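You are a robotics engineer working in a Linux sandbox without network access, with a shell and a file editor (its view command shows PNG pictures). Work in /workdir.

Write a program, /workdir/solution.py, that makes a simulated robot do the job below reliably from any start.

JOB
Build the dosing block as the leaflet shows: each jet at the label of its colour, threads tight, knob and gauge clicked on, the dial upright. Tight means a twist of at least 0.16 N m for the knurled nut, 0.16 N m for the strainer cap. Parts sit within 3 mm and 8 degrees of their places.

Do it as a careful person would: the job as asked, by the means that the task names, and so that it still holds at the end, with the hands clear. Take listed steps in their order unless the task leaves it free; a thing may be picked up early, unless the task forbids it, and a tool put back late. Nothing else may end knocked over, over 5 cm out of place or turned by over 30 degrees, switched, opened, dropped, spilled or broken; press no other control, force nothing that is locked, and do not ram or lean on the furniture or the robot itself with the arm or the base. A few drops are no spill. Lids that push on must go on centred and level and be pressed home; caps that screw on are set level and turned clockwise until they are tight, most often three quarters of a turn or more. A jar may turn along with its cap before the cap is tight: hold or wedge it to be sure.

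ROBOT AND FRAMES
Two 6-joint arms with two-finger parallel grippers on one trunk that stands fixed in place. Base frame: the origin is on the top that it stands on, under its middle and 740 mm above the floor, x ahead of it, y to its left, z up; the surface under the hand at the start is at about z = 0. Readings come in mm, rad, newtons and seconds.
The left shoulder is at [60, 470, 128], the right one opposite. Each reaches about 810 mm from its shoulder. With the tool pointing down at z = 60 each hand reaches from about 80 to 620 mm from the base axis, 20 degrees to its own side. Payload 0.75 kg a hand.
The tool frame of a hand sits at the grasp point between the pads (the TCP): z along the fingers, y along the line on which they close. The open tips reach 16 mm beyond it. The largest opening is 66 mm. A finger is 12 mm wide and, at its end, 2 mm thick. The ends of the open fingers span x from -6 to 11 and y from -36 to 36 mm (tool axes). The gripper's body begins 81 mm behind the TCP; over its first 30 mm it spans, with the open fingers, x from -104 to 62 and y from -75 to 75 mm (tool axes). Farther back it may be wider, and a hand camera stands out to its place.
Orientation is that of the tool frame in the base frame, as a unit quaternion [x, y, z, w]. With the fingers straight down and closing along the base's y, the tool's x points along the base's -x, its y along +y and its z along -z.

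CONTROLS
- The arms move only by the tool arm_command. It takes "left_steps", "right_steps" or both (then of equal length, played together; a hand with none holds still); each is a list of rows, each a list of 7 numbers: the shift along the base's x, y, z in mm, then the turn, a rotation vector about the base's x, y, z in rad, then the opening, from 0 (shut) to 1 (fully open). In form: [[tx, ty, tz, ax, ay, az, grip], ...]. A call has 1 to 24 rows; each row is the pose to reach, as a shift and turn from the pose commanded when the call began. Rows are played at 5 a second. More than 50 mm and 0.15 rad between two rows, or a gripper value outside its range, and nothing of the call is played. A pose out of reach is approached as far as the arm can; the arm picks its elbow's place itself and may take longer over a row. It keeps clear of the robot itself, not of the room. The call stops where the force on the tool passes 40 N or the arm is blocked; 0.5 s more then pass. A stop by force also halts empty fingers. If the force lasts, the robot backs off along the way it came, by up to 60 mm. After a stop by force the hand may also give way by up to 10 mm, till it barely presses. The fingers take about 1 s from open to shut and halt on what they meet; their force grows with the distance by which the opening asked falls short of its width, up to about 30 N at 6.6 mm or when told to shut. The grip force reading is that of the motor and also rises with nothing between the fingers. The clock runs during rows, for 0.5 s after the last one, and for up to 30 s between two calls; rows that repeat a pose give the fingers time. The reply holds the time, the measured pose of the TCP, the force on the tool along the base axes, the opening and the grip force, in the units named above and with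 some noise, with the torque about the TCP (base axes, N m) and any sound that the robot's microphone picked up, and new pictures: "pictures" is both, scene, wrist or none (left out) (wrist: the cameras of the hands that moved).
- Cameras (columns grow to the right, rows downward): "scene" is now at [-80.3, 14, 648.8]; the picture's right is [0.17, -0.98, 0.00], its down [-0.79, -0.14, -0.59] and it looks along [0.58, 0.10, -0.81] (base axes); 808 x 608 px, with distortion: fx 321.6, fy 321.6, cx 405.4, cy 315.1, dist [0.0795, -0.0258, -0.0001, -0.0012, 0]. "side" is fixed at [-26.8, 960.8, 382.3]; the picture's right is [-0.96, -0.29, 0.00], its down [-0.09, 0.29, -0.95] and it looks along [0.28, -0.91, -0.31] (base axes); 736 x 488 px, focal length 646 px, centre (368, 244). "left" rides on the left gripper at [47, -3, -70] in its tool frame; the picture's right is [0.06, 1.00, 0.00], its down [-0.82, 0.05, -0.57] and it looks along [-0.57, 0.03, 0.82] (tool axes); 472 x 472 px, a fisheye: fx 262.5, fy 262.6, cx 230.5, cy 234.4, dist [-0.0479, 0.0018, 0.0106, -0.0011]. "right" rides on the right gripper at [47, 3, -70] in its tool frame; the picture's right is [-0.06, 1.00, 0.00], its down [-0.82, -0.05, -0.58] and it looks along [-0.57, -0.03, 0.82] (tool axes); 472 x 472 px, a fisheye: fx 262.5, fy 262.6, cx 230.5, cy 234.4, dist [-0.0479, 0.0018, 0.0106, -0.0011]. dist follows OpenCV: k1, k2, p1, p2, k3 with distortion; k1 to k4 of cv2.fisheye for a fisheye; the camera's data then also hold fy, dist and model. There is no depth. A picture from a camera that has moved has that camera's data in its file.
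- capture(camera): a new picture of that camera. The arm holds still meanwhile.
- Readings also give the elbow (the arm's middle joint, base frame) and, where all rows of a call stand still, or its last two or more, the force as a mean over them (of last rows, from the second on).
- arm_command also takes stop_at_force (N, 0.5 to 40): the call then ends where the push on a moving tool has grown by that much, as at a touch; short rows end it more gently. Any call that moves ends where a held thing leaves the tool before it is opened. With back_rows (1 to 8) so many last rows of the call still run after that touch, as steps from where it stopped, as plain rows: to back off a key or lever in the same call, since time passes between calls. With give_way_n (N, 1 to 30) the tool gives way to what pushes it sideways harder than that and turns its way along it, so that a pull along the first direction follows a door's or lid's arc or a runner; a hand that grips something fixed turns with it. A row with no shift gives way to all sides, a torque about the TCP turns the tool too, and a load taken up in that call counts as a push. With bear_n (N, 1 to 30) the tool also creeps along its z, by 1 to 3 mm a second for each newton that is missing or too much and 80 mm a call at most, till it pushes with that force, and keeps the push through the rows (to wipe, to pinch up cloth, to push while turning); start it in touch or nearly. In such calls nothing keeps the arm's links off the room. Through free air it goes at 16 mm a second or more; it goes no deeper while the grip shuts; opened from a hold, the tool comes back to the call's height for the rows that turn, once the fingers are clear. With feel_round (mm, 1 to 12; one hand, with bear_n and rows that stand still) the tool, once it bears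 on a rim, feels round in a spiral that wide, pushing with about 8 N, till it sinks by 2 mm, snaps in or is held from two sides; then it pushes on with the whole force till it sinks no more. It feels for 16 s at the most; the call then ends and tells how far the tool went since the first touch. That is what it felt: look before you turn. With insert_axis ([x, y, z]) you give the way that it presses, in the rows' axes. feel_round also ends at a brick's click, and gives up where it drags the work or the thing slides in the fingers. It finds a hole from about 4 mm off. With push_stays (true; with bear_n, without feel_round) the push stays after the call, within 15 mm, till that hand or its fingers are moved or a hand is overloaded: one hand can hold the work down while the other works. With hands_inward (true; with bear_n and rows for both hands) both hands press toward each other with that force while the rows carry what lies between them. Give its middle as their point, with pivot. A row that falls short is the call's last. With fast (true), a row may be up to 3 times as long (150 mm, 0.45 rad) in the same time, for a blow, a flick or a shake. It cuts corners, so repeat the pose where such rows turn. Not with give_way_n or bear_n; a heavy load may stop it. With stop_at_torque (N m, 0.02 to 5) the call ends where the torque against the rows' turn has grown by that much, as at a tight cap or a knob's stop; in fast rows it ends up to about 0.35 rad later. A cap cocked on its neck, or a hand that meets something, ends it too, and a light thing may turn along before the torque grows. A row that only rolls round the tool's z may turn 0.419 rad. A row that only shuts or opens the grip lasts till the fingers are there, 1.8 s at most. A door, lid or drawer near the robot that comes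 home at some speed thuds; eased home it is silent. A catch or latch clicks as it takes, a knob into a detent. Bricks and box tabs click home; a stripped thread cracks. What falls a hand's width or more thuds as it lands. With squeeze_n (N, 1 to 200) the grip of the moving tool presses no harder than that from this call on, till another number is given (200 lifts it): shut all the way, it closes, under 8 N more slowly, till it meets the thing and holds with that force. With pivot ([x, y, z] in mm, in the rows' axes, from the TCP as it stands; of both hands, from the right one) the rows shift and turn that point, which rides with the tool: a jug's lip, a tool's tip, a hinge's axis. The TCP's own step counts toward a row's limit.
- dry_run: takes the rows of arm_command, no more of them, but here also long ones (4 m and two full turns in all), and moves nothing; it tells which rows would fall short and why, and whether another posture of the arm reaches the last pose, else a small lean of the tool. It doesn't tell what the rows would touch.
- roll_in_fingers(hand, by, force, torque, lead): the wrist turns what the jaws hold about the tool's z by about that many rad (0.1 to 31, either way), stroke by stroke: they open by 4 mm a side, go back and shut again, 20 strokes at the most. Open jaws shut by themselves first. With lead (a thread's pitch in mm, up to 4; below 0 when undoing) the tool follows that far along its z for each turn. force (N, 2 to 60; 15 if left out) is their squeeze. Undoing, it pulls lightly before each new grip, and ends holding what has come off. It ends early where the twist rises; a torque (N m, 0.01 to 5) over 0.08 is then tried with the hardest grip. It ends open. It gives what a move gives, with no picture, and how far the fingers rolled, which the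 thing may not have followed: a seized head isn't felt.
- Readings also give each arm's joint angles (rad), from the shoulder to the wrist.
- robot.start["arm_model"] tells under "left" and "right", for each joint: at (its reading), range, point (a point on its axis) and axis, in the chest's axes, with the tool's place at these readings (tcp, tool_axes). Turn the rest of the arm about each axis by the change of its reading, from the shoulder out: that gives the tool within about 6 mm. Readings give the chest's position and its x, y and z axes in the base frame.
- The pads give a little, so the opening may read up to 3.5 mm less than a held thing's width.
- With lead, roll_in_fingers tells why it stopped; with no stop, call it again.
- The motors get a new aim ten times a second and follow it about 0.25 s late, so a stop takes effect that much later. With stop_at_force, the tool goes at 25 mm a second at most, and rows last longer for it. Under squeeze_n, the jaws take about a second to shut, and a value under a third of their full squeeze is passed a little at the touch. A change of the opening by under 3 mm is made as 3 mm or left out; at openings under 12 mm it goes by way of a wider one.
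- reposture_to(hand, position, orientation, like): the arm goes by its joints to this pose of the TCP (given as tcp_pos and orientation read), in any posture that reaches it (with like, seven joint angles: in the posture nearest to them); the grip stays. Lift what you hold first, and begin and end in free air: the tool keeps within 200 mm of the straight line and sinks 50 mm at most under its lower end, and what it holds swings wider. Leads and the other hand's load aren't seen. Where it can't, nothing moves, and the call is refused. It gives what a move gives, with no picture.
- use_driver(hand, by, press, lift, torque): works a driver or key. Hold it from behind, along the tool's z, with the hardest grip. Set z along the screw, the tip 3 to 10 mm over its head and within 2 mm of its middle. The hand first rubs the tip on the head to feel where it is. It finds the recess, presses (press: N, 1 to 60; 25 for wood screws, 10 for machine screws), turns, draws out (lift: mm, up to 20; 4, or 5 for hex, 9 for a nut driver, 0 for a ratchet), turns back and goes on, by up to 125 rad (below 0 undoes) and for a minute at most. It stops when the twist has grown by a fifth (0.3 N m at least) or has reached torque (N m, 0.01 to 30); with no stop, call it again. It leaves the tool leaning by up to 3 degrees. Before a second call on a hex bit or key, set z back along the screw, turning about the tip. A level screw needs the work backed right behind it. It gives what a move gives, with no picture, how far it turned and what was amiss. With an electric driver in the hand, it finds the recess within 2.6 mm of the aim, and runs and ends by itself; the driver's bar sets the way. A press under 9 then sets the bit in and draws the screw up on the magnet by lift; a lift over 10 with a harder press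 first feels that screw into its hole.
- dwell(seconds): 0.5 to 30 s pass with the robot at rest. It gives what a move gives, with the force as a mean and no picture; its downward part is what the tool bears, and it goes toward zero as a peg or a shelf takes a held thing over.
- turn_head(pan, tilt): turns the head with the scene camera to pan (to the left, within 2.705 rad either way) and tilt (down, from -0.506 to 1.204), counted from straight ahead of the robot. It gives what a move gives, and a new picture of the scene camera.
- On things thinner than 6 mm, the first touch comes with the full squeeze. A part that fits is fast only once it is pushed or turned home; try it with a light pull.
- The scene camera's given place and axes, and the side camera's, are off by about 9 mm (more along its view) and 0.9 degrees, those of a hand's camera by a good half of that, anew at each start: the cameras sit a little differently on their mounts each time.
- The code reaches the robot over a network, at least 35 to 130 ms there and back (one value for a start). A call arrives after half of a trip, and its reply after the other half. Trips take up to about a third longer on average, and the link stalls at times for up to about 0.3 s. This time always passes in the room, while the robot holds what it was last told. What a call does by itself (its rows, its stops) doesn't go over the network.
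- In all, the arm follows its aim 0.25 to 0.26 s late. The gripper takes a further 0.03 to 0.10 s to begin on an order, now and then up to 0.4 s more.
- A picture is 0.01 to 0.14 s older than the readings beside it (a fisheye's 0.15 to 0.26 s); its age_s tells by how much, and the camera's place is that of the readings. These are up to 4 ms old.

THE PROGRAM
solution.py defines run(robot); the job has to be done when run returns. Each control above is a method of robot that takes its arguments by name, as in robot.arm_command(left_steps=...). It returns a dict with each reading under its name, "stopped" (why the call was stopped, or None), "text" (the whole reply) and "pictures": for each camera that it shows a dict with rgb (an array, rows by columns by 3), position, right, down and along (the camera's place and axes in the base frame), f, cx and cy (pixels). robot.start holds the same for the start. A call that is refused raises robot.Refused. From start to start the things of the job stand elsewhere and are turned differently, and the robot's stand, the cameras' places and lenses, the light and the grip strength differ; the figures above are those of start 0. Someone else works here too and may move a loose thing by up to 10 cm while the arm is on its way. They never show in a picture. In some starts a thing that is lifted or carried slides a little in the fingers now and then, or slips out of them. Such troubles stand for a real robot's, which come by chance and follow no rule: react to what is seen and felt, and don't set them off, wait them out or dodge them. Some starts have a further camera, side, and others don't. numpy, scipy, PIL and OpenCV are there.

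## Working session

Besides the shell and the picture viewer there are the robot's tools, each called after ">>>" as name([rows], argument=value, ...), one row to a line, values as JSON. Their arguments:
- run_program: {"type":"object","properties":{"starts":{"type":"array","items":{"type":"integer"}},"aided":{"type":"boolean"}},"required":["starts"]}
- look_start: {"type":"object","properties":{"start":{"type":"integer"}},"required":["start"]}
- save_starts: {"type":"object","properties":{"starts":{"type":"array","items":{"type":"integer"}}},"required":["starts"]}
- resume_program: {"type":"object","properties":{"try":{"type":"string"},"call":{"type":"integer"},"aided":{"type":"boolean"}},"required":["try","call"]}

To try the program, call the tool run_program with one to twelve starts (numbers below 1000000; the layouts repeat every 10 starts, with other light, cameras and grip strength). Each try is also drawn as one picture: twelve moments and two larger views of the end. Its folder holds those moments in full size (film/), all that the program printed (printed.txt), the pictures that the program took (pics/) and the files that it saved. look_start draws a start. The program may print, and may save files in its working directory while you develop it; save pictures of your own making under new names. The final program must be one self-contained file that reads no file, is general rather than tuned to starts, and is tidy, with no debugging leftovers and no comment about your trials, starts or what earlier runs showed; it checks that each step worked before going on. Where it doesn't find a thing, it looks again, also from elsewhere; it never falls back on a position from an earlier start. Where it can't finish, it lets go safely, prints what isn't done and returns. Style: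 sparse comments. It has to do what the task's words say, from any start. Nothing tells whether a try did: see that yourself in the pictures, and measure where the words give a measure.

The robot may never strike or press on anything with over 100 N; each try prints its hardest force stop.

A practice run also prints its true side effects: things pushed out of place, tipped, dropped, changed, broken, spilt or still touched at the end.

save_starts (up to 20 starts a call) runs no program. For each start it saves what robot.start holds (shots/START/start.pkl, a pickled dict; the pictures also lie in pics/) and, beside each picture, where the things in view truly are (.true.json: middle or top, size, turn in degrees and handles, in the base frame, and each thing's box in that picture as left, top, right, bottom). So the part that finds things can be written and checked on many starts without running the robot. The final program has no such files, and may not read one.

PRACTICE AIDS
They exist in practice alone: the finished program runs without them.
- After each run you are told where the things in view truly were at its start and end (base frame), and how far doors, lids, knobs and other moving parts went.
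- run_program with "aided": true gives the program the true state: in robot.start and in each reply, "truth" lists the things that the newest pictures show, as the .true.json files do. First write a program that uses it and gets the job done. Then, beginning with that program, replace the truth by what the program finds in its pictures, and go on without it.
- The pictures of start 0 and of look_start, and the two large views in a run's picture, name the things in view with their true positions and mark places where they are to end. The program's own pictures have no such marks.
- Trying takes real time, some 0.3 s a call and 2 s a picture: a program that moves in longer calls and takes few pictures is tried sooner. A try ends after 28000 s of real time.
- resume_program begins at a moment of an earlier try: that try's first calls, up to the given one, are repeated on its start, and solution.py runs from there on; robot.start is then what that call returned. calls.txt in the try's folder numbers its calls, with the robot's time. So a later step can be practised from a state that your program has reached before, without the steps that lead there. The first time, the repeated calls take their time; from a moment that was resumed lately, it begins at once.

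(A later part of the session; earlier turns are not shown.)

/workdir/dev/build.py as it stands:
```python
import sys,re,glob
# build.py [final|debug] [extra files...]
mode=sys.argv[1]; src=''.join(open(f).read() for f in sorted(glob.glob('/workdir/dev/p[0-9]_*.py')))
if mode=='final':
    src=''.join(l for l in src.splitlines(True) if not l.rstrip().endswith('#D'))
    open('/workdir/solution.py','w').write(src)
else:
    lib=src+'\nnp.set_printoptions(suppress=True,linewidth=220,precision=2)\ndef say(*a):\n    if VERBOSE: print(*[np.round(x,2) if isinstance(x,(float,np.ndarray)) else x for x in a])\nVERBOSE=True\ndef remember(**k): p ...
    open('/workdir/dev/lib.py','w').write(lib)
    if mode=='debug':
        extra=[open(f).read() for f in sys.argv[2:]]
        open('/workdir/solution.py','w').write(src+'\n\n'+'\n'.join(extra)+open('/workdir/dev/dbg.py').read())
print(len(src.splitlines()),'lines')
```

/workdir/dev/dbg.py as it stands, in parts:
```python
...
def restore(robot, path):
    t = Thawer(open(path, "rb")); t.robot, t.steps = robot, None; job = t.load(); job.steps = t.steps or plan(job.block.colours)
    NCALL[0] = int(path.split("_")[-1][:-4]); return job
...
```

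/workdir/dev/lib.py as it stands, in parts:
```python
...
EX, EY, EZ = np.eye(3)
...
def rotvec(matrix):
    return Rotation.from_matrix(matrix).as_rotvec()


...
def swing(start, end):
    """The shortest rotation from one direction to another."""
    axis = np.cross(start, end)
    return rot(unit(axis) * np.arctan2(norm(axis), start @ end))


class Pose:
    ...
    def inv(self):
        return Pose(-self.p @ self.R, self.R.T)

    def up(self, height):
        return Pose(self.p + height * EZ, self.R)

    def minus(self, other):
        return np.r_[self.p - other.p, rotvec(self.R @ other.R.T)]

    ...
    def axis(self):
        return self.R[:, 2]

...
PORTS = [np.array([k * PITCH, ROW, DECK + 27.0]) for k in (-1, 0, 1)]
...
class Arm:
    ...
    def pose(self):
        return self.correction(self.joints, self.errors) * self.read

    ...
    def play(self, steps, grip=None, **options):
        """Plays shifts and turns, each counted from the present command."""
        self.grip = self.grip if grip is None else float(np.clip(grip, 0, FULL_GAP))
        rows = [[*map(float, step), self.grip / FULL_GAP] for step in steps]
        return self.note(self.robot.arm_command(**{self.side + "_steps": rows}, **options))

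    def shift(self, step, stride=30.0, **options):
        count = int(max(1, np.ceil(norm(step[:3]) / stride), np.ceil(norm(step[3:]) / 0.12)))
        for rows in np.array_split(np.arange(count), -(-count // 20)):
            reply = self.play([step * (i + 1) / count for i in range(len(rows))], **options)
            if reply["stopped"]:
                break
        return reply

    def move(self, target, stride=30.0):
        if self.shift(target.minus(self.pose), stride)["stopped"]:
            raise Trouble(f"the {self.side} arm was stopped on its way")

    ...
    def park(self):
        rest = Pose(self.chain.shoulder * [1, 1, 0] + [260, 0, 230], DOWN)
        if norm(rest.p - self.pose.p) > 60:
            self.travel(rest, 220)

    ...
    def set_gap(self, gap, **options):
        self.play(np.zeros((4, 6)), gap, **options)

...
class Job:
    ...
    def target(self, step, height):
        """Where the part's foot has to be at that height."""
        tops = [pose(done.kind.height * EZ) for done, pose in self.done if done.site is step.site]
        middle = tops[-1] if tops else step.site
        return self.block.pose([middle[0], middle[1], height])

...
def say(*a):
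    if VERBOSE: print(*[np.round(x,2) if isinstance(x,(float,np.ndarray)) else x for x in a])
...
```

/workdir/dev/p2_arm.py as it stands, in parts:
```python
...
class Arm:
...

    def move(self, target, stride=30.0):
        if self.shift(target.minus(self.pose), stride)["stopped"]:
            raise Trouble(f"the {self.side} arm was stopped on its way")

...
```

>>> resume_program(try="013_start0", call=375, aided=true)

```text
start 0: the program ran to its end; ended at 733 s after 74 calls; force stops 0; side effects: none; picture: runs/014_start0/film.png
truly, at the start (base frame, mm): dosing block middle [315.0, 106.0, 30.0], turned -166.0 degrees; check valve middle [405.0, 417.0, 17.0], turned -90.0 degrees; green jet middle [330.0, 293.0, 13.0], turned -90.0 degrees; hose tail middle [223.0, 487.0, 22.0], turned 121.0 degrees; check valve middle [405.0, 355.0, 17.0], turned -90.0 degrees; blue jet middle [292.0, 442.0, 13.0], turned 66.0 degrees; hose tail middle [161.0, 328.0, 22.0], turned 124.0 degrees; check valve middle [405.0, 293.0, 17.0], turned -90.0 degrees; red jet middle [318.0, 372.0, 13.0], turned 178.0 degrees; hose tail middle [170.0, 262.0, 22.0], turned 39.0 degrees; mesh strainer middle [330.0, -115.0, 24.0], turned -90.0 degrees; knurled nut middle [405.0, -107.0, 23.0], turned -90.0 degrees; knurled nut middle [405.0, -175.0, 23.0], turned -90.0 degrees; knurled nut middle [405.0, -243.0, 23.0], turned -90.0 degrees; strainer cap middle [337.0, -205.0, 26.0], turned -4.0 degrees; flow knob middle [227.0, -142.0, 15.0], turned 34.0 degrees
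truly, at the end (base frame, mm): dosing block middle [315.0, 105.0, 30.0], turned -166.0 degrees; check valve middle [397.0, 88.0, 59.0], turned -92.0 degrees; green jet middle [396.0, 88.0, 74.0], turned -75.0 degrees; hose tail middle [322.0, 71.0, 94.0], turned 46.0 degrees; check valve middle [251.0, 53.0, 59.0], turned 166.0 degrees; blue jet middle [323.0, 71.0, 74.0], turned 68.0 degrees; hose tail middle [396.0, 88.0, 94.0], turned 154.0 degrees; check valve middle [323.0, 70.0, 59.0], turned -133.0 degrees; red jet middle [251.0, 53.0, 74.0], turned 73.0 degrees; hose tail middle [252.0, 54.0, 94.0], turned -16.0 degrees; mesh strainer middle [330.0, -115.0, 24.0], turned -90.0 degrees; knurled nut middle [397.0, 88.0, 74.0], turned -160.0 degrees; knurled nut middle [405.0, -175.0, 23.0], turned -90.0 degrees; knurled nut middle [405.0, -243.0, 23.0], turned -90.0 degrees; strainer cap middle [337.0, -205.0, 26.0], turned -4.0 degrees; flow knob middle [227.0, -142.0, 15.0], turned 34.0 degrees
2.1] 2.6
[432]   lower [-0.25  0.19 -3.31  0.01  0.15  0.23] [ 1.1 -2.7  3. ] 2.6
[433]   lower [-0.25  0.08 -3.11  0.01  0.15  0.23] [-1.8  0.   1.7] 2.6
[434]   lower [-0.24 -0.05 -1.8   0.2  -0.01 -0.13] [ 0.6 -1.2  3.1] 2.6
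[435]   lower [-0.26 -0.44 -0.72  0.09  0.01 -0.24] [0.3 0.7 3.8] 2.6
[436]   lower [-0.25 -0.45 -0.62  0.09  0.01 -0.24] [-2.2  3.5  5.3] 2.6
[436]   lower [ -0.26  -0.47 -12.62   0.09   0.01  -0.24] [-2.2  3.5  5.3] 2.6
[437] foot [-0.13  0.11  9.62] entry -2.38
[437] checkpoint 9
[438] time_s: 650.6
left_tcp_pos: [392.2, 76.8, 89.4]
left_orientation: [0.992, -0.12, 0.024, 0.022]
left_ft_force: [1.9, -2.7, 2.2]
left_mean force: [1.3, -1.57, 1.78]
left_wrist_torque: [0.18, 0.1, -0.01]
left_opening: 65.7
left_grip_force: 0.0
left_joint angles: [0.869, 0.553, 0.0, 1.23, -0.002, 1.293, -2.513]
left_elbow: [194.1, 310.9, 352.0]
right_tcp_pos: [320.2, -467.6, 243.9]
right_orientation: [0.047, 0.998, 0.025, 0.014]
right_ft_force: [-0.3, 0.4, 0.6]
right_mean force: [0.04, -0.12, -0.05]
right_wrist_torque: [-0.03, 0.03, -0.02]
right_opening: 52.1
right_grip_force: 0.1
right_joint angles: [-0.03, -0.346, 0.0, 1.873, 0.051, 1.585, 0.065]
right_elbow: [14.9, -469.0, 430.0]
chest position: [-0.1, -0.1, 128.1]
chest axes: [[1.0, 0.0, 0.0], [0.0, 1.0, 0.0], [0.0, 0.0, 1.0]]
head pan, tilt: [0.175, 0.939]
fingers rolled: 5.637
strokes: 5 [ 1.31  1.81 61.16]
[439] time_s: 716.1
left_tcp_pos: [393.5, 76.0, 90.3]
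left_orientation: [0.929, -0.369, 0.023, 0.009]
left_ft_force: [-3.6, 3.7, -0.2]
left_mean force: [-0.78, 0.81, 1.38]
left_wrist_torque: [-0.17, -0.12, 0.17]
left_opening: 65.7
left_grip_force: 0.0
left_joint angles: [0.871, 0.571, 0.0, 1.196, -0.007, 1.325, -3.025]
left_elbow: [197.0, 307.9, 347.8]
right_tcp_pos: [320.2, -467.6, 244.0]
right_orientation: [0.047, 0.998, 0.025, 0.014]
right_ft_force: [-1.4, -0.4, -0.4]
right_mean force: [-0.22, 0.16, 0.04]
right_wrist_torque: [0.02, -0.01, 0.01]
right_opening: 52.1
right_grip_force: 0.1
right_joint angles: [-0.03, -0.346, 0.0, 1.873, 0.051, 1.585, 0.065]
right_elbow: [14.2, -469.0, 430.0]
chest position: [-0.1, -0.1, 128.1]
chest axes: [[1.0, 0.0, 0.0], [0.0, 1.0, 0.0], [0.0, 0.0, 1.0]]
head pan, tilt: [0.175, 0.939]
fingers rolled: 3.351
strokes: 4 [-0.18  1.93 62.3 ]
[443] block 0.75 0.71 [-0.21  0.99 -1.06] [-0.02  0.29  0.26]
[443] block 0.75 0.72 [ 0.01  0.06 -0.07] [-0.04  0.08  0.04]
[443] PLACED knurled nut 0.62 [0.33 1.15 9.35] [-0.88  1.46 57.27]
calls 449 real 143 cpu 4 sim 732.7
```

```bash
cd /workdir; sed -n '/seen knurled/,$p' runs/014*/printed.txt | grep -v "^right\|^chest\|^head\|elbow\|joint angles" | tail -62 | cut -c1-330
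```

```text
[381] seen knurled nut [ 398.9  -104.27    4.48] 0.34 0.84
[385]   lower [-0.03  0.7  -2.02 -0.13  0.09  0.08] [ 0.2 -0.1  3.8] 3.8
[386]   lower [-0.56  0.55 -1.02 -0.18  0.2   0.18] [1.  1.1 3.7] 3.8
[387]   lower [ 1.54  2.48  4.34  0.64 -0.58  0.18] [-7.5 -9.   0.2] 3.8
[388] gripped 37.3 [-2.91  0.62 25.57]
[389] spot [142.5 -70.    1. ] -1.27
[393] held 0.76 [-3.21 -0.18 25.45] moved [-0.3  -0.18 -0.12] axis [  0.68  -0.05 -57.3 ]
[396]   lower [-0.54 -0.26 -1.1   0.07  0.06 -0.06] [0.2 0.4 2.7] 3.0
[397]   lower [-0.66 -0.59 -0.81  0.07  0.07 -0.06] [0.4 0.1 4. ] 3.0
[398]   lower [-0.49 -0.58  0.3   0.07  0.07 -0.07] [0.1 2.3 3.6] 3.0
[398]   lower [ -0.49  -0.58 -16.7    0.07   0.07  -0.07] [0.1 2.3 3.6] 3.0
[399]   lower [ -0.26  -0.15 -15.4   -0.09   0.07  -0.09] [1.2 1.4 4.1] 3.0
[400]   lower [ -0.11   0.13 -13.28   0.07   0.04  -0.1 ] [0.8 0.4 3.9] 3.0
[401]   lower [ -0.1   -0.43 -12.48  -0.1    0.06  -0.01] [1.1 0.9 2.7] 3.0
[402]   lower [ -0.13  -0.6  -11.17  -0.02  -0.03  -0.02] [0.5 0.3 2.4] 3.0
[403]   lower [ -0.23  -0.94 -10.08  -0.1    0.05  -0.03] [0.4 0.7 3.8] 3.0
[404] put down [142.32 -69.86   0.55] [-0.04  0.62 57.3 ]
[413] seen knurled nut [138.85 -68.48   1.52] 0.39 0.88
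[417]   lower [ 0.2   0.3  -2.62  0.02  0.02  0.06] [-1.3 -1.2  3.7] 3.7
[418]   lower [ 0.38  0.78 -0.83  0.02  0.02  0.06] [ 0.3 -0.9  4.2] 3.7
[419]   lower [ 0.79 -0.25  0.93 -0.06 -0.06  0.06] [ 0.9 -1.9  2.7] 3.7
[420] gripped 37.6 [-0.2   0.74 29.07]
[422] SHORT
[425] held 0.88 [-1.26  0.2  27.78] moved [-1.06  0.2  -1.29] axis [ -0.01  -0.01 -57.3 ]
[425] block 0.88 0.69 [-0.38  0.24  0.23] [ 0.29 -0.02 -0.03]
[425] block 0.9 0.68 [ 0.01  0.1  -0.06] [0.17 0.05 0.04]
[429]   lower [ 0.6  -1.02 -2.17 -0.17 -0.03 -0.26] [-1.3  2.   2.6] 2.6
[430]   lower [ 0.43 -0.53 -0.95 -0.17 -0.04 -0.25] [-1.9  3.1  1.7] 2.6
[431]   lower [-0.67  0.4   0.18  0.    0.15  0.11] [-0.1  0.9  2.1] 2.6
[431]   lower [-0.67  0.38 -5.82  0.    0.15  0.11] [-0.1  0.9  2.1] 2.6
[432]   lower [-0.25  0.19 -3.31  0.01  0.15  0.23] [ 1.1 -2.7  3. ] 2.6
[433]   lower [-0.25  0.08 -3.11  0.01  0.15  0.23] [-1.8  0.   1.7] 2.6
[434]   lower [-0.24 -0.05 -1.8   0.2  -0.01 -0.13] [ 0.6 -1.2  3.1] 2.6
[435]   lower [-0.26 -0.44 -0.72  0.09  0.01 -0.24] [0.3 0.7 3.8] 2.6
[436]   lower [-0.25 -0.45 -0.62  0.09  0.01 -0.24] [-2.2  3.5  5.3] 2.6
[436]   lower [ -0.26  -0.47 -12.62   0.09   0.01  -0.24] [-2.2  3.5  5.3] 2.6
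[437] foot [-0.13  0.11  9.62] entry -2.38
[437] checkpoint 9
[438] time_s: 650.6
left_tcp_pos: [392.2, 76.8, 89.4]
left_orientation: [0.992, -0.12, 0.024, 0.022]
left_ft_force: [1.9, -2.7, 2.2]
left_mean force: [1.3, -1.57, 1.78]
left_wrist_torque: [0.18, 0.1, -0.01]
left_opening: 65.7
left_grip_force: 0.0
fingers rolled: 5.637
strokes: 5 [ 1.31  1.81 61.16]
[439] time_s: 716.1
left_tcp_pos: [393.5, 76.0, 90.3]
left_orientation: [0.929, -0.369, 0.023, 0.009]
left_ft_force: [-3.6, 3.7, -0.2]
left_mean force: [-0.78, 0.81, 1.38]
left_wrist_torque: [-0.17, -0.12, 0.17]
left_opening: 65.7
left_grip_force: 0.0
fingers rolled: 3.351
strokes: 4 [-0.18  1.93 62.3 ]
[443] block 0.75 0.71 [-0.21  0.99 -1.06] [-0.02  0.29  0.26]
[443] block 0.75 0.72 [ 0.01  0.06 -0.07] [-0.04  0.08  0.04]
[443] PLACED knurled nut 0.62 [0.33 1.15 9.35] [-0.88  1.46 57.27]
calls 449 real 143 cpu 4 sim 732.7
```

```bash
cd /workdir/dev; cat > xr.py <<'F'
SAVE=True
def run(robot):
    job=restore(robot,"/workdir/runs/014_start0/state_437.pkl")
    arm=job.arms[0]; site=job.block.pose(PORTS[0]); z0=arm.pose.p[2]
    def show(tag):
        T=robot._r and arm.reply
        extra=[l for l in arm.reply["text"].splitlines() if not l.startswith(("left", "right", "chest", "head", "time"))]
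        say(tag,'q6',arm.joints[5],arm.pose.p-[*site[:2],z0],arm.force,np.array(arm.reply['left_wrist_torque']),arm.gap,extra or '')
    for stroke in range(3):
        arm.set_gap(50); arm.shift(np.r_[0,0,0,0,0,2.5-arm.joints[5]]); 
        for _ in range(2):
            e=site-arm.pose.p; arm.play([[e[0],e[1],0,0,0,0]])
        show('back'); arm.set_gap(0); show('shut')
        for i in range(14):
            e=(site-arm.pose.p)*0.5
            arm.shift(np.r_[e[0],e[1],-0.15,0,0,-0.35]); show('turn')
            if arm.reply['left_wrist_torque'][2]>0.45: break
        else: continue
        break
    arm.set_gap(50); show('open'); arm.move(arm.pose.up(60)); arm.park()
F
python build.py debug xr.py
```

```text
1136 lines
```

>>> resume_program(try="014_start0", call=437, aided=true)

```text
start 0: the program ran to its end; ended at 683 s after 66 calls; force stops 0; side effects: none; picture: runs/015_start0/film.png
truly, at the start (base frame, mm): dosing block middle [315.0, 106.0, 30.0], turned -166.0 degrees; check valve middle [405.0, 417.0, 17.0], turned -90.0 degrees; green jet middle [330.0, 293.0, 13.0], turned -90.0 degrees; hose tail middle [223.0, 487.0, 22.0], turned 121.0 degrees; check valve middle [405.0, 355.0, 17.0], turned -90.0 degrees; blue jet middle [292.0, 442.0, 13.0], turned 66.0 degrees; hose tail middle [161.0, 328.0, 22.0], turned 124.0 degrees; check valve middle [405.0, 293.0, 17.0], turned -90.0 degrees; red jet middle [318.0, 372.0, 13.0], turned 178.0 degrees; hose tail middle [170.0, 262.0, 22.0], turned 39.0 degrees; mesh strainer middle [330.0, -115.0, 24.0], turned -90.0 degrees; knurled nut middle [405.0, -107.0, 23.0], turned -90.0 degrees; knurled nut middle [405.0, -175.0, 23.0], turned -90.0 degrees; knurled nut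 middle [405.0, -243.0, 23.0], turned -90.0 degrees; strainer cap middle [337.0, -205.0, 26.0], turned -4.0 degrees; flow knob middle [227.0, -142.0, 15.0], turned 34.0 degrees
truly, at the end (base frame, mm): dosing block middle [315.0, 106.0, 30.0], turned -166.0 degrees; check valve middle [396.0, 88.0, 59.0], turned -92.0 degrees; hose tail middle [322.0, 71.0, 94.0], turned 46.0 degrees; check valve middle [251.0, 53.0, 59.0], turned 166.0 degrees; hose tail middle [396.0, 88.0, 94.0], turned 154.0 degrees; check valve middle [323.0, 70.0, 59.0], turned -133.0 degrees; hose tail middle [252.0, 54.0, 94.0], turned -16.0 degrees; mesh strainer middle [330.0, -115.0, 24.0], turned -90.0 degrees; knurled nut middle [396.0, 88.0, 72.0], turned -104.0 degrees; knurled nut middle [405.0, -175.0, 23.0], turned -90.0 degrees; knurled nut middle [405.0, -243.0, 23.0], turned -90.0 degrees; strainer cap middle [337.0, -205.0, 26.0], turned -4.0 degrees; flow knob middle [227.0, -142.0, 15.0], turned 34.0 degrees; pressure gauge middle [136.0, -183.0, 19.0], turned -173.0 degrees; purple face cloth middle [347.0, -433.0, 18.0], its own corners [[353.0, -424.0, 3.0], [462.0, -379.0, 3.0], [301.0, -505.0, 3.0], [203.0, -389.0, 4.0]], 34% lying open; yellow parts tray middle [330.0, 355.0, 6.0], turned -90.0 degrees
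 38.0 
[465] turn q6 1.86 [-0.08 -1.12 -8.17] [ 4.8 -7.2  7.8] [ 0.35 -0.06  0.06] 38.0 
[466] turn q6 1.51 [-0.13 -0.92 -8.38] [ 2.4 -2.7  6. ] [-0.16 -0.21  0.04] 38.0 
[467] turn q6 1.13 [-0.17 -0.58 -8.58] [ 4.1 -3.6  5.4] [0.23 0.01 0.03] 38.0 
[468] turn q6 0.77 [ 0.06 -0.38 -8.86] [ 5.1 -6.4  6.9] [0.42 0.12 0.05] 38.0 
[469] turn q6 0.4 [-0.01 -0.26 -8.85] [ 3.5 -5.6  3.7] [ 0.48 -0.11  0.05] 38.0 
[470] turn q6 0.04 [ 0.04 -0.17 -8.85] [-4.2  5.1 -0.5] [ 0.12 -0.57  0.04] 38.0 
[471] turn q6 -0.32 [ 0.22 -0.03 -8.43] [-3.3  4.2  0.7] [ 0.16 -0.59  0.04] 38.0 
[472] turn q6 -0.68 [ 0.58  0.25 -8.32] [-5.1  4.5  0.7] [ 0.   -0.8   0.07] 38.3 
[473] turn q6 -1.03 [ 1.15  0.33 -7.95] [-6.2  6.7  0.3] [-0.28 -0.98  0.04] 38.3 
[474] turn q6 -1.37 [ 1.52  0.03 -7.99] [-4.2  6.   0.1] [-0.64 -0.74  0.11] 38.3 
[475] turn q6 -1.72 [ 1.82 -0.42 -8.  ] [-5.4  6.1  0.9] [-1.02 -0.72  0.13] 38.3 
[476] turn q6 -2.05 [ 1.91 -0.77 -8.09] [ 0.3 -0.1 -0.5] [-0.16 -0.12  0.09] 38.3 
[477] turn q6 -2.38 [ 1.47 -1.41 -7.96] [-0.3  1.6 -1.1] [-0.42 -0.24  0.07] 38.0 
[483] back q6 2.54 [ 0.42 -0.9  -8.11] [-2.4  0.9  1.1] [ 0.13 -0.01 -0.01] 50.2 
[484] shut q6 2.54 [ 0.02 -1.37 -8.32] [ 5.4 -5.9  6.2] [0.24 0.11 0.07] 38.0 
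[485] turn q6 2.21 [-0.25 -1.19 -8.69] [ 5.3 -7.6  7.2] [ 0.15 -0.08  0.12] 38.0 
[486] turn q6 1.85 [-0.45 -1.12 -9.15] [ 2.3 -4.6  6.7] [ 0.11 -0.2   0.08] 38.0 
[487] turn q6 1.5 [-0.56 -0.88 -9.43] [ 3.6 -6.5  7. ] [ 0.12 -0.11  0.07] 38.0 
[488] turn q6 1.14 [-0.52 -0.58 -9.54] [ 3.3 -6.4  7.4] [0.17 0.01 0.03] 38.0 
[489] turn q6 0.77 [-0.61 -0.47 -9.65] [ 5.1 -7.4  7.4] [0.36 0.04 0.  ] 38.0 
[490] turn q6 0.4 [-0.3  -0.05 -9.92] [ 1.7 -2.1  1.1] [ 0.51 -0.14  0.02] 38.0 
[491] turn q6 0.03 [ -0.03   0.07 -10.35] [-5.   4.3  0.1] [ 0.12 -0.56  0.04] 38.0 
[492] turn q6 -0.33 [  0.18   0.38 -10.  ] [-2.8  2.9  0.9] [ 0.08 -0.51  0.06] 38.0 
[493] turn q6 -0.69 [ 0.83  1.   -9.45] [-5.4  4.   0.1] [-0.14 -0.94  0.05] 38.0 
[494] turn q6 -1.03 [ 1.35  0.83 -9.3 ] [-6.9  5.8 -0.5] [-0.44 -0.84  0.07] 38.0 
[495] turn q6 -1.38 [ 1.91  0.74 -9.41] [-6.7  6.2  1.1] [-0.78 -0.84  0.1 ] 38.3 
[496] turn q6 -1.72 [ 2.12  0.08 -9.17] [-4.1  6.1 -0.5] [-0.58 -0.22  0.07] 38.3 
[497] turn q6 -2.05 [ 2.11 -0.76 -9.42] [-1.3  2.7  0.6] [-0.36 -0.17  0.1 ] 38.3 
[498] turn q6 -2.4 [ 1.68 -1.34 -9.12] [ 2.1 -2.3 -0.6] [-0.43 -0.15  0.1 ] 38.0 
[499] open q6 -2.4 [-1.27  0.87 -9.  ] [0.7 0.4 1.4] [-0.19 -0.07  0.01] 50.2 
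calls 503 real 101 cpu 1 sim 682.6
```

```bash
cd /workdir; head -22 runs/015*/printed.txt | cut -c1-130
```

```text
[441] back q6 2.54 [ 0.6  -0.59 -5.62] [-7.6  9.2 -1.6] [-0.07 -0.19 -0.02] 49.5 
[442] shut q6 2.54 [ 0.12 -0.97 -5.41] [-5.8  6.2  1.7] [-0.13 -0.1  -0.01] 37.3 
[443] turn q6 2.2 [ 0.05 -1.05 -5.91] [ 3.6 -6.5  7.7] [ 0.2  -0.17  0.1 ] 37.3 
[444] turn q6 1.85 [-0.11 -0.86 -6.3 ] [ 3.5 -5.1  7.4] [ 0.26 -0.05  0.06] 37.6 
[445] turn q6 1.5 [-0.13 -0.71 -6.6 ] [ 3.2 -6.4  7.6] [ 0.15 -0.08  0.05] 37.6 
[446] turn q6 1.13 [-0.1  -0.46 -6.86] [ 1.7 -4.6  7.4] [ 0.09 -0.02  0.01] 37.6 
[447] turn q6 0.76 [ 0.45 -0.31 -7.04] [ 4.  -6.3  7.9] [0.37 0.05 0.05] 37.6 
[448] turn q6 0.4 [ 0.67 -0.19 -7.51] [ 5.9 -8.   7.3] [ 0.49 -0.11  0.  ] 37.3 
[449] turn q6 0.04 [ 0.66 -0.06 -7.43] [-5.3  4.1  0.3] [ 0.25 -0.65  0.04] 37.3 
[450] turn q6 -0.33 [ 0.41 -0.   -7.49] [-4.7  3.6  0.6] [ 0.09 -0.85  0.05] 37.6 
[451] turn q6 -0.69 [ 0.57 -0.05 -7.15] [-6.2  5.8  0.6] [-0.05 -1.01  0.05] 37.6 
[452] turn q6 -1.03 [ 0.84 -0.19 -6.88] [-5.8  5.4  0.5] [-0.33 -0.98  0.07] 38.0 
[453] turn q6 -1.38 [ 1.17 -0.18 -6.66] [-3.5  5.1  0.7] [-0.5  -0.7   0.12] 38.0 
[454] turn q6 -1.72 [ 1.2  -0.32 -6.64] [-3.   3.5  0.1] [-0.45 -0.27  0.1 ] 38.0 
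[455] turn q6 -2.06 [ 1.07 -0.87 -6.77] [-0.3 -0.1  0.6] [-0.22 -0.25  0.09] 38.0 
[456] turn q6 -2.4 [ 0.85 -1.11 -6.74] [-0.4 -0.8  0.4] [-0.39 -0.16  0.05] 38.0 
[462] back q6 2.54 [ 0.36 -0.75 -7.32] [-7.9  9.8 -1.1] [-0.14 -0.18 -0.02] 49.8 
[463] shut q6 2.54 [ 0.12 -0.99 -7.29] [-7.9 10.3  0. ] [-0.18 -0.19  0.  ] 38.0 
[464] turn q6 2.21 [ 0.02 -1.21 -7.79] [ 4.3 -4.5  7.9] [ 0.24 -0.08  0.09] 38.0 
[465] turn q6 1.86 [-0.08 -1.12 -8.17] [ 4.8 -7.2  7.8] [ 0.35 -0.06  0.06] 38.0 
[466] turn q6 1.51 [-0.13 -0.92 -8.38] [ 2.4 -2.7  6. ] [-0.16 -0.21  0.04] 38.0 
[467] turn q6 1.13 [-0.17 -0.58 -8.58] [ 4.1 -3.6  5.4] [0.23 0.01 0.03] 38.0 
```

```bash
cd /workdir/dev; python - <<'E'
s=open('p2_arm.py').read()
s=s.replace('''    def move(self, target, stride=30.0):
        if self.shift(target.minus(self.pose), stride)["stopped"]:
''','''    def error(self, target):
        """The shift and turn that the readings have to make for the tool to be at the target."""
        return (self.read * self.pose.inv() * target).minus(self.read)

    def move(self, target, stride=30.0):
        if self.shift(self.error(target), stride)["stopped"]:
''')
open('p2_arm.py','w').write(s)
E
cat > xr.py <<'F'
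SAVE=True
def run(robot):
    job=restore(robot,"/workdir/runs/014_start0/state_437.pkl")
    arm=job.arms[0]; site=job.block.pose(PORTS[0]); z0=arm.pose.p[2]
    def show(tag):
        extra=[l for l in arm.reply["text"].splitlines() if not l.startswith(("left", "right", "chest", "head", "time"))]
        say(tag,'q6',arm.joints[5],arm.pose.p-[*site[:2],z0],arm.pose.axis[:2]*57.3,arm.force,np.array(arm.reply['left_wrist_torque']),extra or '')
    def level(p): return np.r_[p-arm.pose.p,rotvec(swing(arm.pose.axis,-EZ))]
    total=0
    for stroke in range(6):
        z=arm.pose.p[2]
        arm.set_gap(50); n=4; a=(arm.joints[5]-2.6)/n
        for _ in range(n): arm.shift(level(np.r_[site[:2],z])*[.7,.7,0,.7,.7,0]+np.r_[0,0,0,arm.read.axis*a])
        for _ in range(3): arm.play([level(np.r_[site[:2],z])*.7])
        show('back'); arm.set_gap(0); show('shut')
        while arm.joints[5]>-2.5:
            a=0.6 if total<16 else 0.12
            st=level(np.r_[site[:2],0])*[.4,.4,0,.5,.5,0]+np.r_[0,0,-a*.32+np.clip(.15*(arm.force[2]-4),-.6,.6),arm.read.axis*a]
            arm.shift(st); total+=a
            T=arm.reply['left_wrist_torque'][2]
            if total<5 or T>.12 or int(total/.12)%8==0: show('turn %.1f'%total)
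            if T>0.5: break
        else: continue
        break
    arm.set_gap(50); show('open'); arm.move(arm.pose.up(60)); arm.park()
F
python build.py debug xr.py
```

```text
1140 lines
```

>>> resume_program(try="014_start0", call=437, aided=true)

```text
start 0: the program ran to its end; ended at 780 s after 137 calls; force stops 0; side effects: none; picture: runs/016_start0/film.png
truly, at the start (base frame, mm): dosing block middle [315.0, 106.0, 30.0], turned -166.0 degrees; check valve middle [405.0, 417.0, 17.0], turned -90.0 degrees; green jet middle [330.0, 293.0, 13.0], turned -90.0 degrees; hose tail middle [223.0, 487.0, 22.0], turned 121.0 degrees; check valve middle [405.0, 355.0, 17.0], turned -90.0 degrees; blue jet middle [292.0, 442.0, 13.0], turned 66.0 degrees; hose tail middle [161.0, 328.0, 22.0], turned 124.0 degrees; check valve middle [405.0, 293.0, 17.0], turned -90.0 degrees; red jet middle [318.0, 372.0, 13.0], turned 178.0 degrees; hose tail middle [170.0, 262.0, 22.0], turned 39.0 degrees; mesh strainer middle [330.0, -115.0, 24.0], turned -90.0 degrees; knurled nut middle [405.0, -107.0, 23.0], turned -90.0 degrees; knurled nut middle [405.0, -175.0, 23.0], turned -90.0 degrees; knurled nut middle [405.0, -243.0, 23.0], turned -90.0 degrees; strainer cap middle [337.0, -205.0, 26.0], turned -4.0 degrees; flow knob middle [227.0, -142.0, 15.0], turned 34.0 degrees
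truly, at the end (base frame, mm): dosing block middle [316.0, 106.0, 30.0], turned -166.0 degrees; hose tail middle [324.0, 72.0, 94.0], turned 47.0 degrees; check valve middle [252.0, 54.0, 59.0], turned 166.0 degrees; hose tail middle [398.0, 90.0, 94.0], turned 154.0 degrees; check valve middle [324.0, 71.0, 59.0], turned -133.0 degrees; hose tail middle [253.0, 54.0, 94.0], turned -16.0 degrees; mesh strainer middle [330.0, -115.0, 24.0], turned -90.0 degrees; knurled nut middle [397.0, 89.0, 71.0], turned 119.0 degrees; knurled nut middle [405.0, -175.0, 23.0], turned -90.0 degrees; knurled nut middle [405.0, -243.0, 23.0], turned -90.0 degrees; strainer cap middle [337.0, -205.0, 26.0], turned -4.0 degrees; flow knob middle [227.0, -142.0, 15.0], turned 34.0 degrees; pressure gauge middle [136.0, -183.0, 19.0], turned -173.0 degrees; purple face cloth middle [347.0, -433.0, 18.0], its own corners [[353.0, -424.0, 3.0], [462.0, -379.0, 3.0], [301.0, -505.0, 3.0], [203.0, -389.0, 4.0]], 34% lying open; yellow parts tray middle [330.0, 355.0, 6.0], turned -90.0 degrees; gauge holder middle [255.0, -220.0, 12.0], turned -90.0 degrees
53] turn 4.2 q6 -1.62 [-0.16 -0.04 -3.73] [-1.56 -1.3 ] [ 4.3 -4.  -0.8] [0.11 0.01 0.04] 
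[454] turn 4.8 q6 -2.23 [-0.25  0.26 -3.71] [-1.54 -1.25] [ 1.4 -2.8  0.7] [0.37 0.13 0.05] 
[463] back q6 2.63 [-0.7  -0.75 -6.31] [-0.16  0.13] [ 8.3 -9.8 -1. ] [0.2  0.02 0.  ] 
[464] shut q6 2.63 [ 0.17 -0.28 -6.16] [-0.16 -0.03] [  9.5 -11.4   0.3] [0.23 0.   0.  ] 
[468] turn 7.8 q6 0.21 [ 0.22  1.86 -5.92] [-1.82 -0.87] [-1.1  2.7  0.7] [ 0.3  -0.48  0.09] 
[481] back q6 2.62 [-0.58  0.55 -7.29] [-0.43  0.18] [ 3.9 -6.  -3.5] [-0.12 -0.18  0.  ] 
[482] shut q6 2.62 [ 0.45  1.04 -7.1 ] [-0.51  0.09] [ 6.9 -6.5  0.1] [ 0.17 -0.01  0.03] 
[485] turn 12.6 q6 0.8 [ 0.49  1.47 -6.97] [-1.78 -1.15] [-1.3  1.7 -2. ] [ 0.29 -0.39  0.05] 
[499] back q6 2.62 [ 0.44 -0.21 -7.7 ] [-0.07 -0.27] [ 7.9 -9.2 -2.7] [-0.13 -0.18 -0.02] 
[500] shut q6 2.62 [ 0.25  0.49 -7.33] [ 0.03 -0.34] [ 5.8 -7.  -0.4] [-0.08  0.14  0.03] 
[509] turn 17.3 q6 1.55 [-0.46  0.79 -7.52] [-0.56 -0.08] [ 1.3 -1.1  1.8] [ 0.28 -0.1   0.03] 
[517] turn 18.2 q6 0.58 [-0.37  1.69 -7.84] [-0.7  -0.26] [-6.9 10.2  1.8] [ 0.34 -0.05  0.05] 
[525] turn 19.2 q6 -0.38 [ 0.81  0.96 -8.28] [-1.01 -0.19] [-15.3  20.    6.7] [ 0.38 -0.12 -0.01] 
[533] turn 20.2 q6 -1.34 [ 1.18 -0.89 -8.63] [-0.45 -0.67] [ 2.6 -0.6  4.2] [0.6  0.45 0.03] 
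[541] turn 21.1 q6 -2.28 [ 0.83 -0.83 -9.02] [-0.04 -0.42] [ 2.9 -1.5  0.8] [-0.01  0.25  0.04] 
[551] back q6 2.59 [ -0.29   0.14 -13.07] [-0.4   0.24] [  9.3 -10.6  -1.1] [ 0.19  0.07 -0.02] 
[552] shut q6 2.59 [  1.     0.89 -12.81] [-0.39  0.08] [ 6.1 -6.9  0.1] [0.15 0.02 0.05] 
[558] turn 22.1 q6 1.89 [  2.05   0.9  -13.34] [-0.1  -0.51] [ 8.5 -7.5  0. ] [0.19 0.31 0.11] 
[564] turn 22.8 q6 1.19 [  2.51   1.46 -13.14] [-0.22 -0.11] [ 3.1 -0.9 -0.9] [ 0.14 -0.18  0.18] 
[565] turn 22.9 q6 1.09 [  2.48   1.28 -13.15] [-0.14 -0.15] [ 0.7  2.6 -2.6] [-0.33 -0.09  0.35] 
[566] turn 23.0 q6 0.98 [  2.47   1.09 -13.26] [-0.21 -0.11] [ 4.7 -0.7  1. ] [-0.1   0.02  0.39] 
[567] turn 23.2 q6 0.87 [  2.31   0.76 -13.26] [-0.15 -0.08] [ 4.3 -2.1  0.4] [-0.32 -0.22  0.41] 
[568] turn 23.3 q6 0.73 [ -0.47   1.13 -13.54] [-0.44  0.28] [ 7.2 -3.6  2.8] [-0.24 -0.05  0.3 ] 
[569] turn 23.4 q6 0.63 [ -1.51   1.37 -13.42] [-0.67  0.35] [ 7.7 -4.9  5.1] [ 0.24 -0.01  0.43] 
[570] turn 23.5 q6 0.52 [ -1.96   1.59 -13.83] [-0.67  0.4 ] [ 6.7 -3.3  6.4] [0.24 0.04 0.58] 
[571] open q6 0.46 [ -6.22  -2.56 -14.06] [-0.39  0.3 ] [ 4.  -4.3  0.8] [0.24 0.06 0.03] 
calls 574 real 225 cpu 1 sim 780.1
```

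```bash
cd /workdir; head -20 runs/016*/printed.txt | cut -c1-130
```

```text
[445] back q6 2.6 [-0.06  0.82 -4.56] [-0.33  0.34] [ 3.5 -4.3 -2.7] [ 0.2   0.05 -0.02] 
[446] shut q6 2.59 [ 0.25  0.71 -2.07] [-0.41  0.41] [-2.2  4.2  0.3] [-0.1  -0.2  -0.01] 
[447] turn 0.6 q6 1.98 [ 0.5  -0.2  -0.35] [-1.45 -0.85] [-3.4  3.2 -2.7] [-0.06 -0.23  0.  ] 
[448] turn 1.2 q6 1.38 [ 1.27 -0.62 -0.3 ] [-1.54 -1.1 ] [-0.6  0.8 -1.3] [-0.05 -0.15 -0.03] 
[449] turn 1.8 q6 0.77 [ 0.37 -1.28  0.2 ] [-1.72 -1.39] [ 2.6 -3.9  0.4] [ 0.1   0.04 -0.02] 
[450] turn 2.4 q6 0.17 [ 0.63 -0.35 -0.83] [-1.61 -1.46] [ 4.  -5.6  0.4] [0.13 0.13 0.03] 
[451] turn 3.0 q6 -0.43 [ 0.44 -0.12 -1.32] [-1.72 -1.47] [ 3.6 -4.  -0.6] [0.   0.01 0.02] 
[452] turn 3.6 q6 -1.03 [ 1.13  0.27 -1.43] [-1.39 -1.39] [ 2.2 -3.   0.9] [0.14 0.13 0.03] 
[453] turn 4.2 q6 -1.62 [-0.16 -0.04 -3.73] [-1.56 -1.3 ] [ 4.3 -4.  -0.8] [0.11 0.01 0.04] 
[454] turn 4.8 q6 -2.23 [-0.25  0.26 -3.71] [-1.54 -1.25] [ 1.4 -2.8  0.7] [0.37 0.13 0.05] 
[463] back q6 2.63 [-0.7  -0.75 -6.31] [-0.16  0.13] [ 8.3 -9.8 -1. ] [0.2  0.02 0.  ] 
[464] shut q6 2.63 [ 0.17 -0.28 -6.16] [-0.16 -0.03] [  9.5 -11.4   0.3] [0.23 0.   0.  ] 
[468] turn 7.8 q6 0.21 [ 0.22  1.86 -5.92] [-1.82 -0.87] [-1.1  2.7  0.7] [ 0.3  -0.48  0.09] 
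[481] back q6 2.62 [-0.58  0.55 -7.29] [-0.43  0.18] [ 3.9 -6.  -3.5] [-0.12 -0.18  0.  ] 
[482] shut q6 2.62 [ 0.45  1.04 -7.1 ] [-0.51  0.09] [ 6.9 -6.5  0.1] [ 0.17 -0.01  0.03] 
[485] turn 12.6 q6 0.8 [ 0.49  1.47 -6.97] [-1.78 -1.15] [-1.3  1.7 -2. ] [ 0.29 -0.39  0.05] 
[499] back q6 2.62 [ 0.44 -0.21 -7.7 ] [-0.07 -0.27] [ 7.9 -9.2 -2.7] [-0.13 -0.18 -0.02] 
[500] shut q6 2.62 [ 0.25  0.49 -7.33] [ 0.03 -0.34] [ 5.8 -7.  -0.4] [-0.08  0.14  0.03] 
[509] turn 17.3 q6 1.55 [-0.46  0.79 -7.52] [-0.56 -0.08] [ 1.3 -1.1  1.8] [ 0.28 -0.1   0.03] 
[517] turn 18.2 q6 0.58 [-0.37  1.69 -7.84] [-0.7  -0.26] [-6.9 10.2  1.8] [ 0.34 -0.05  0.05] 
```

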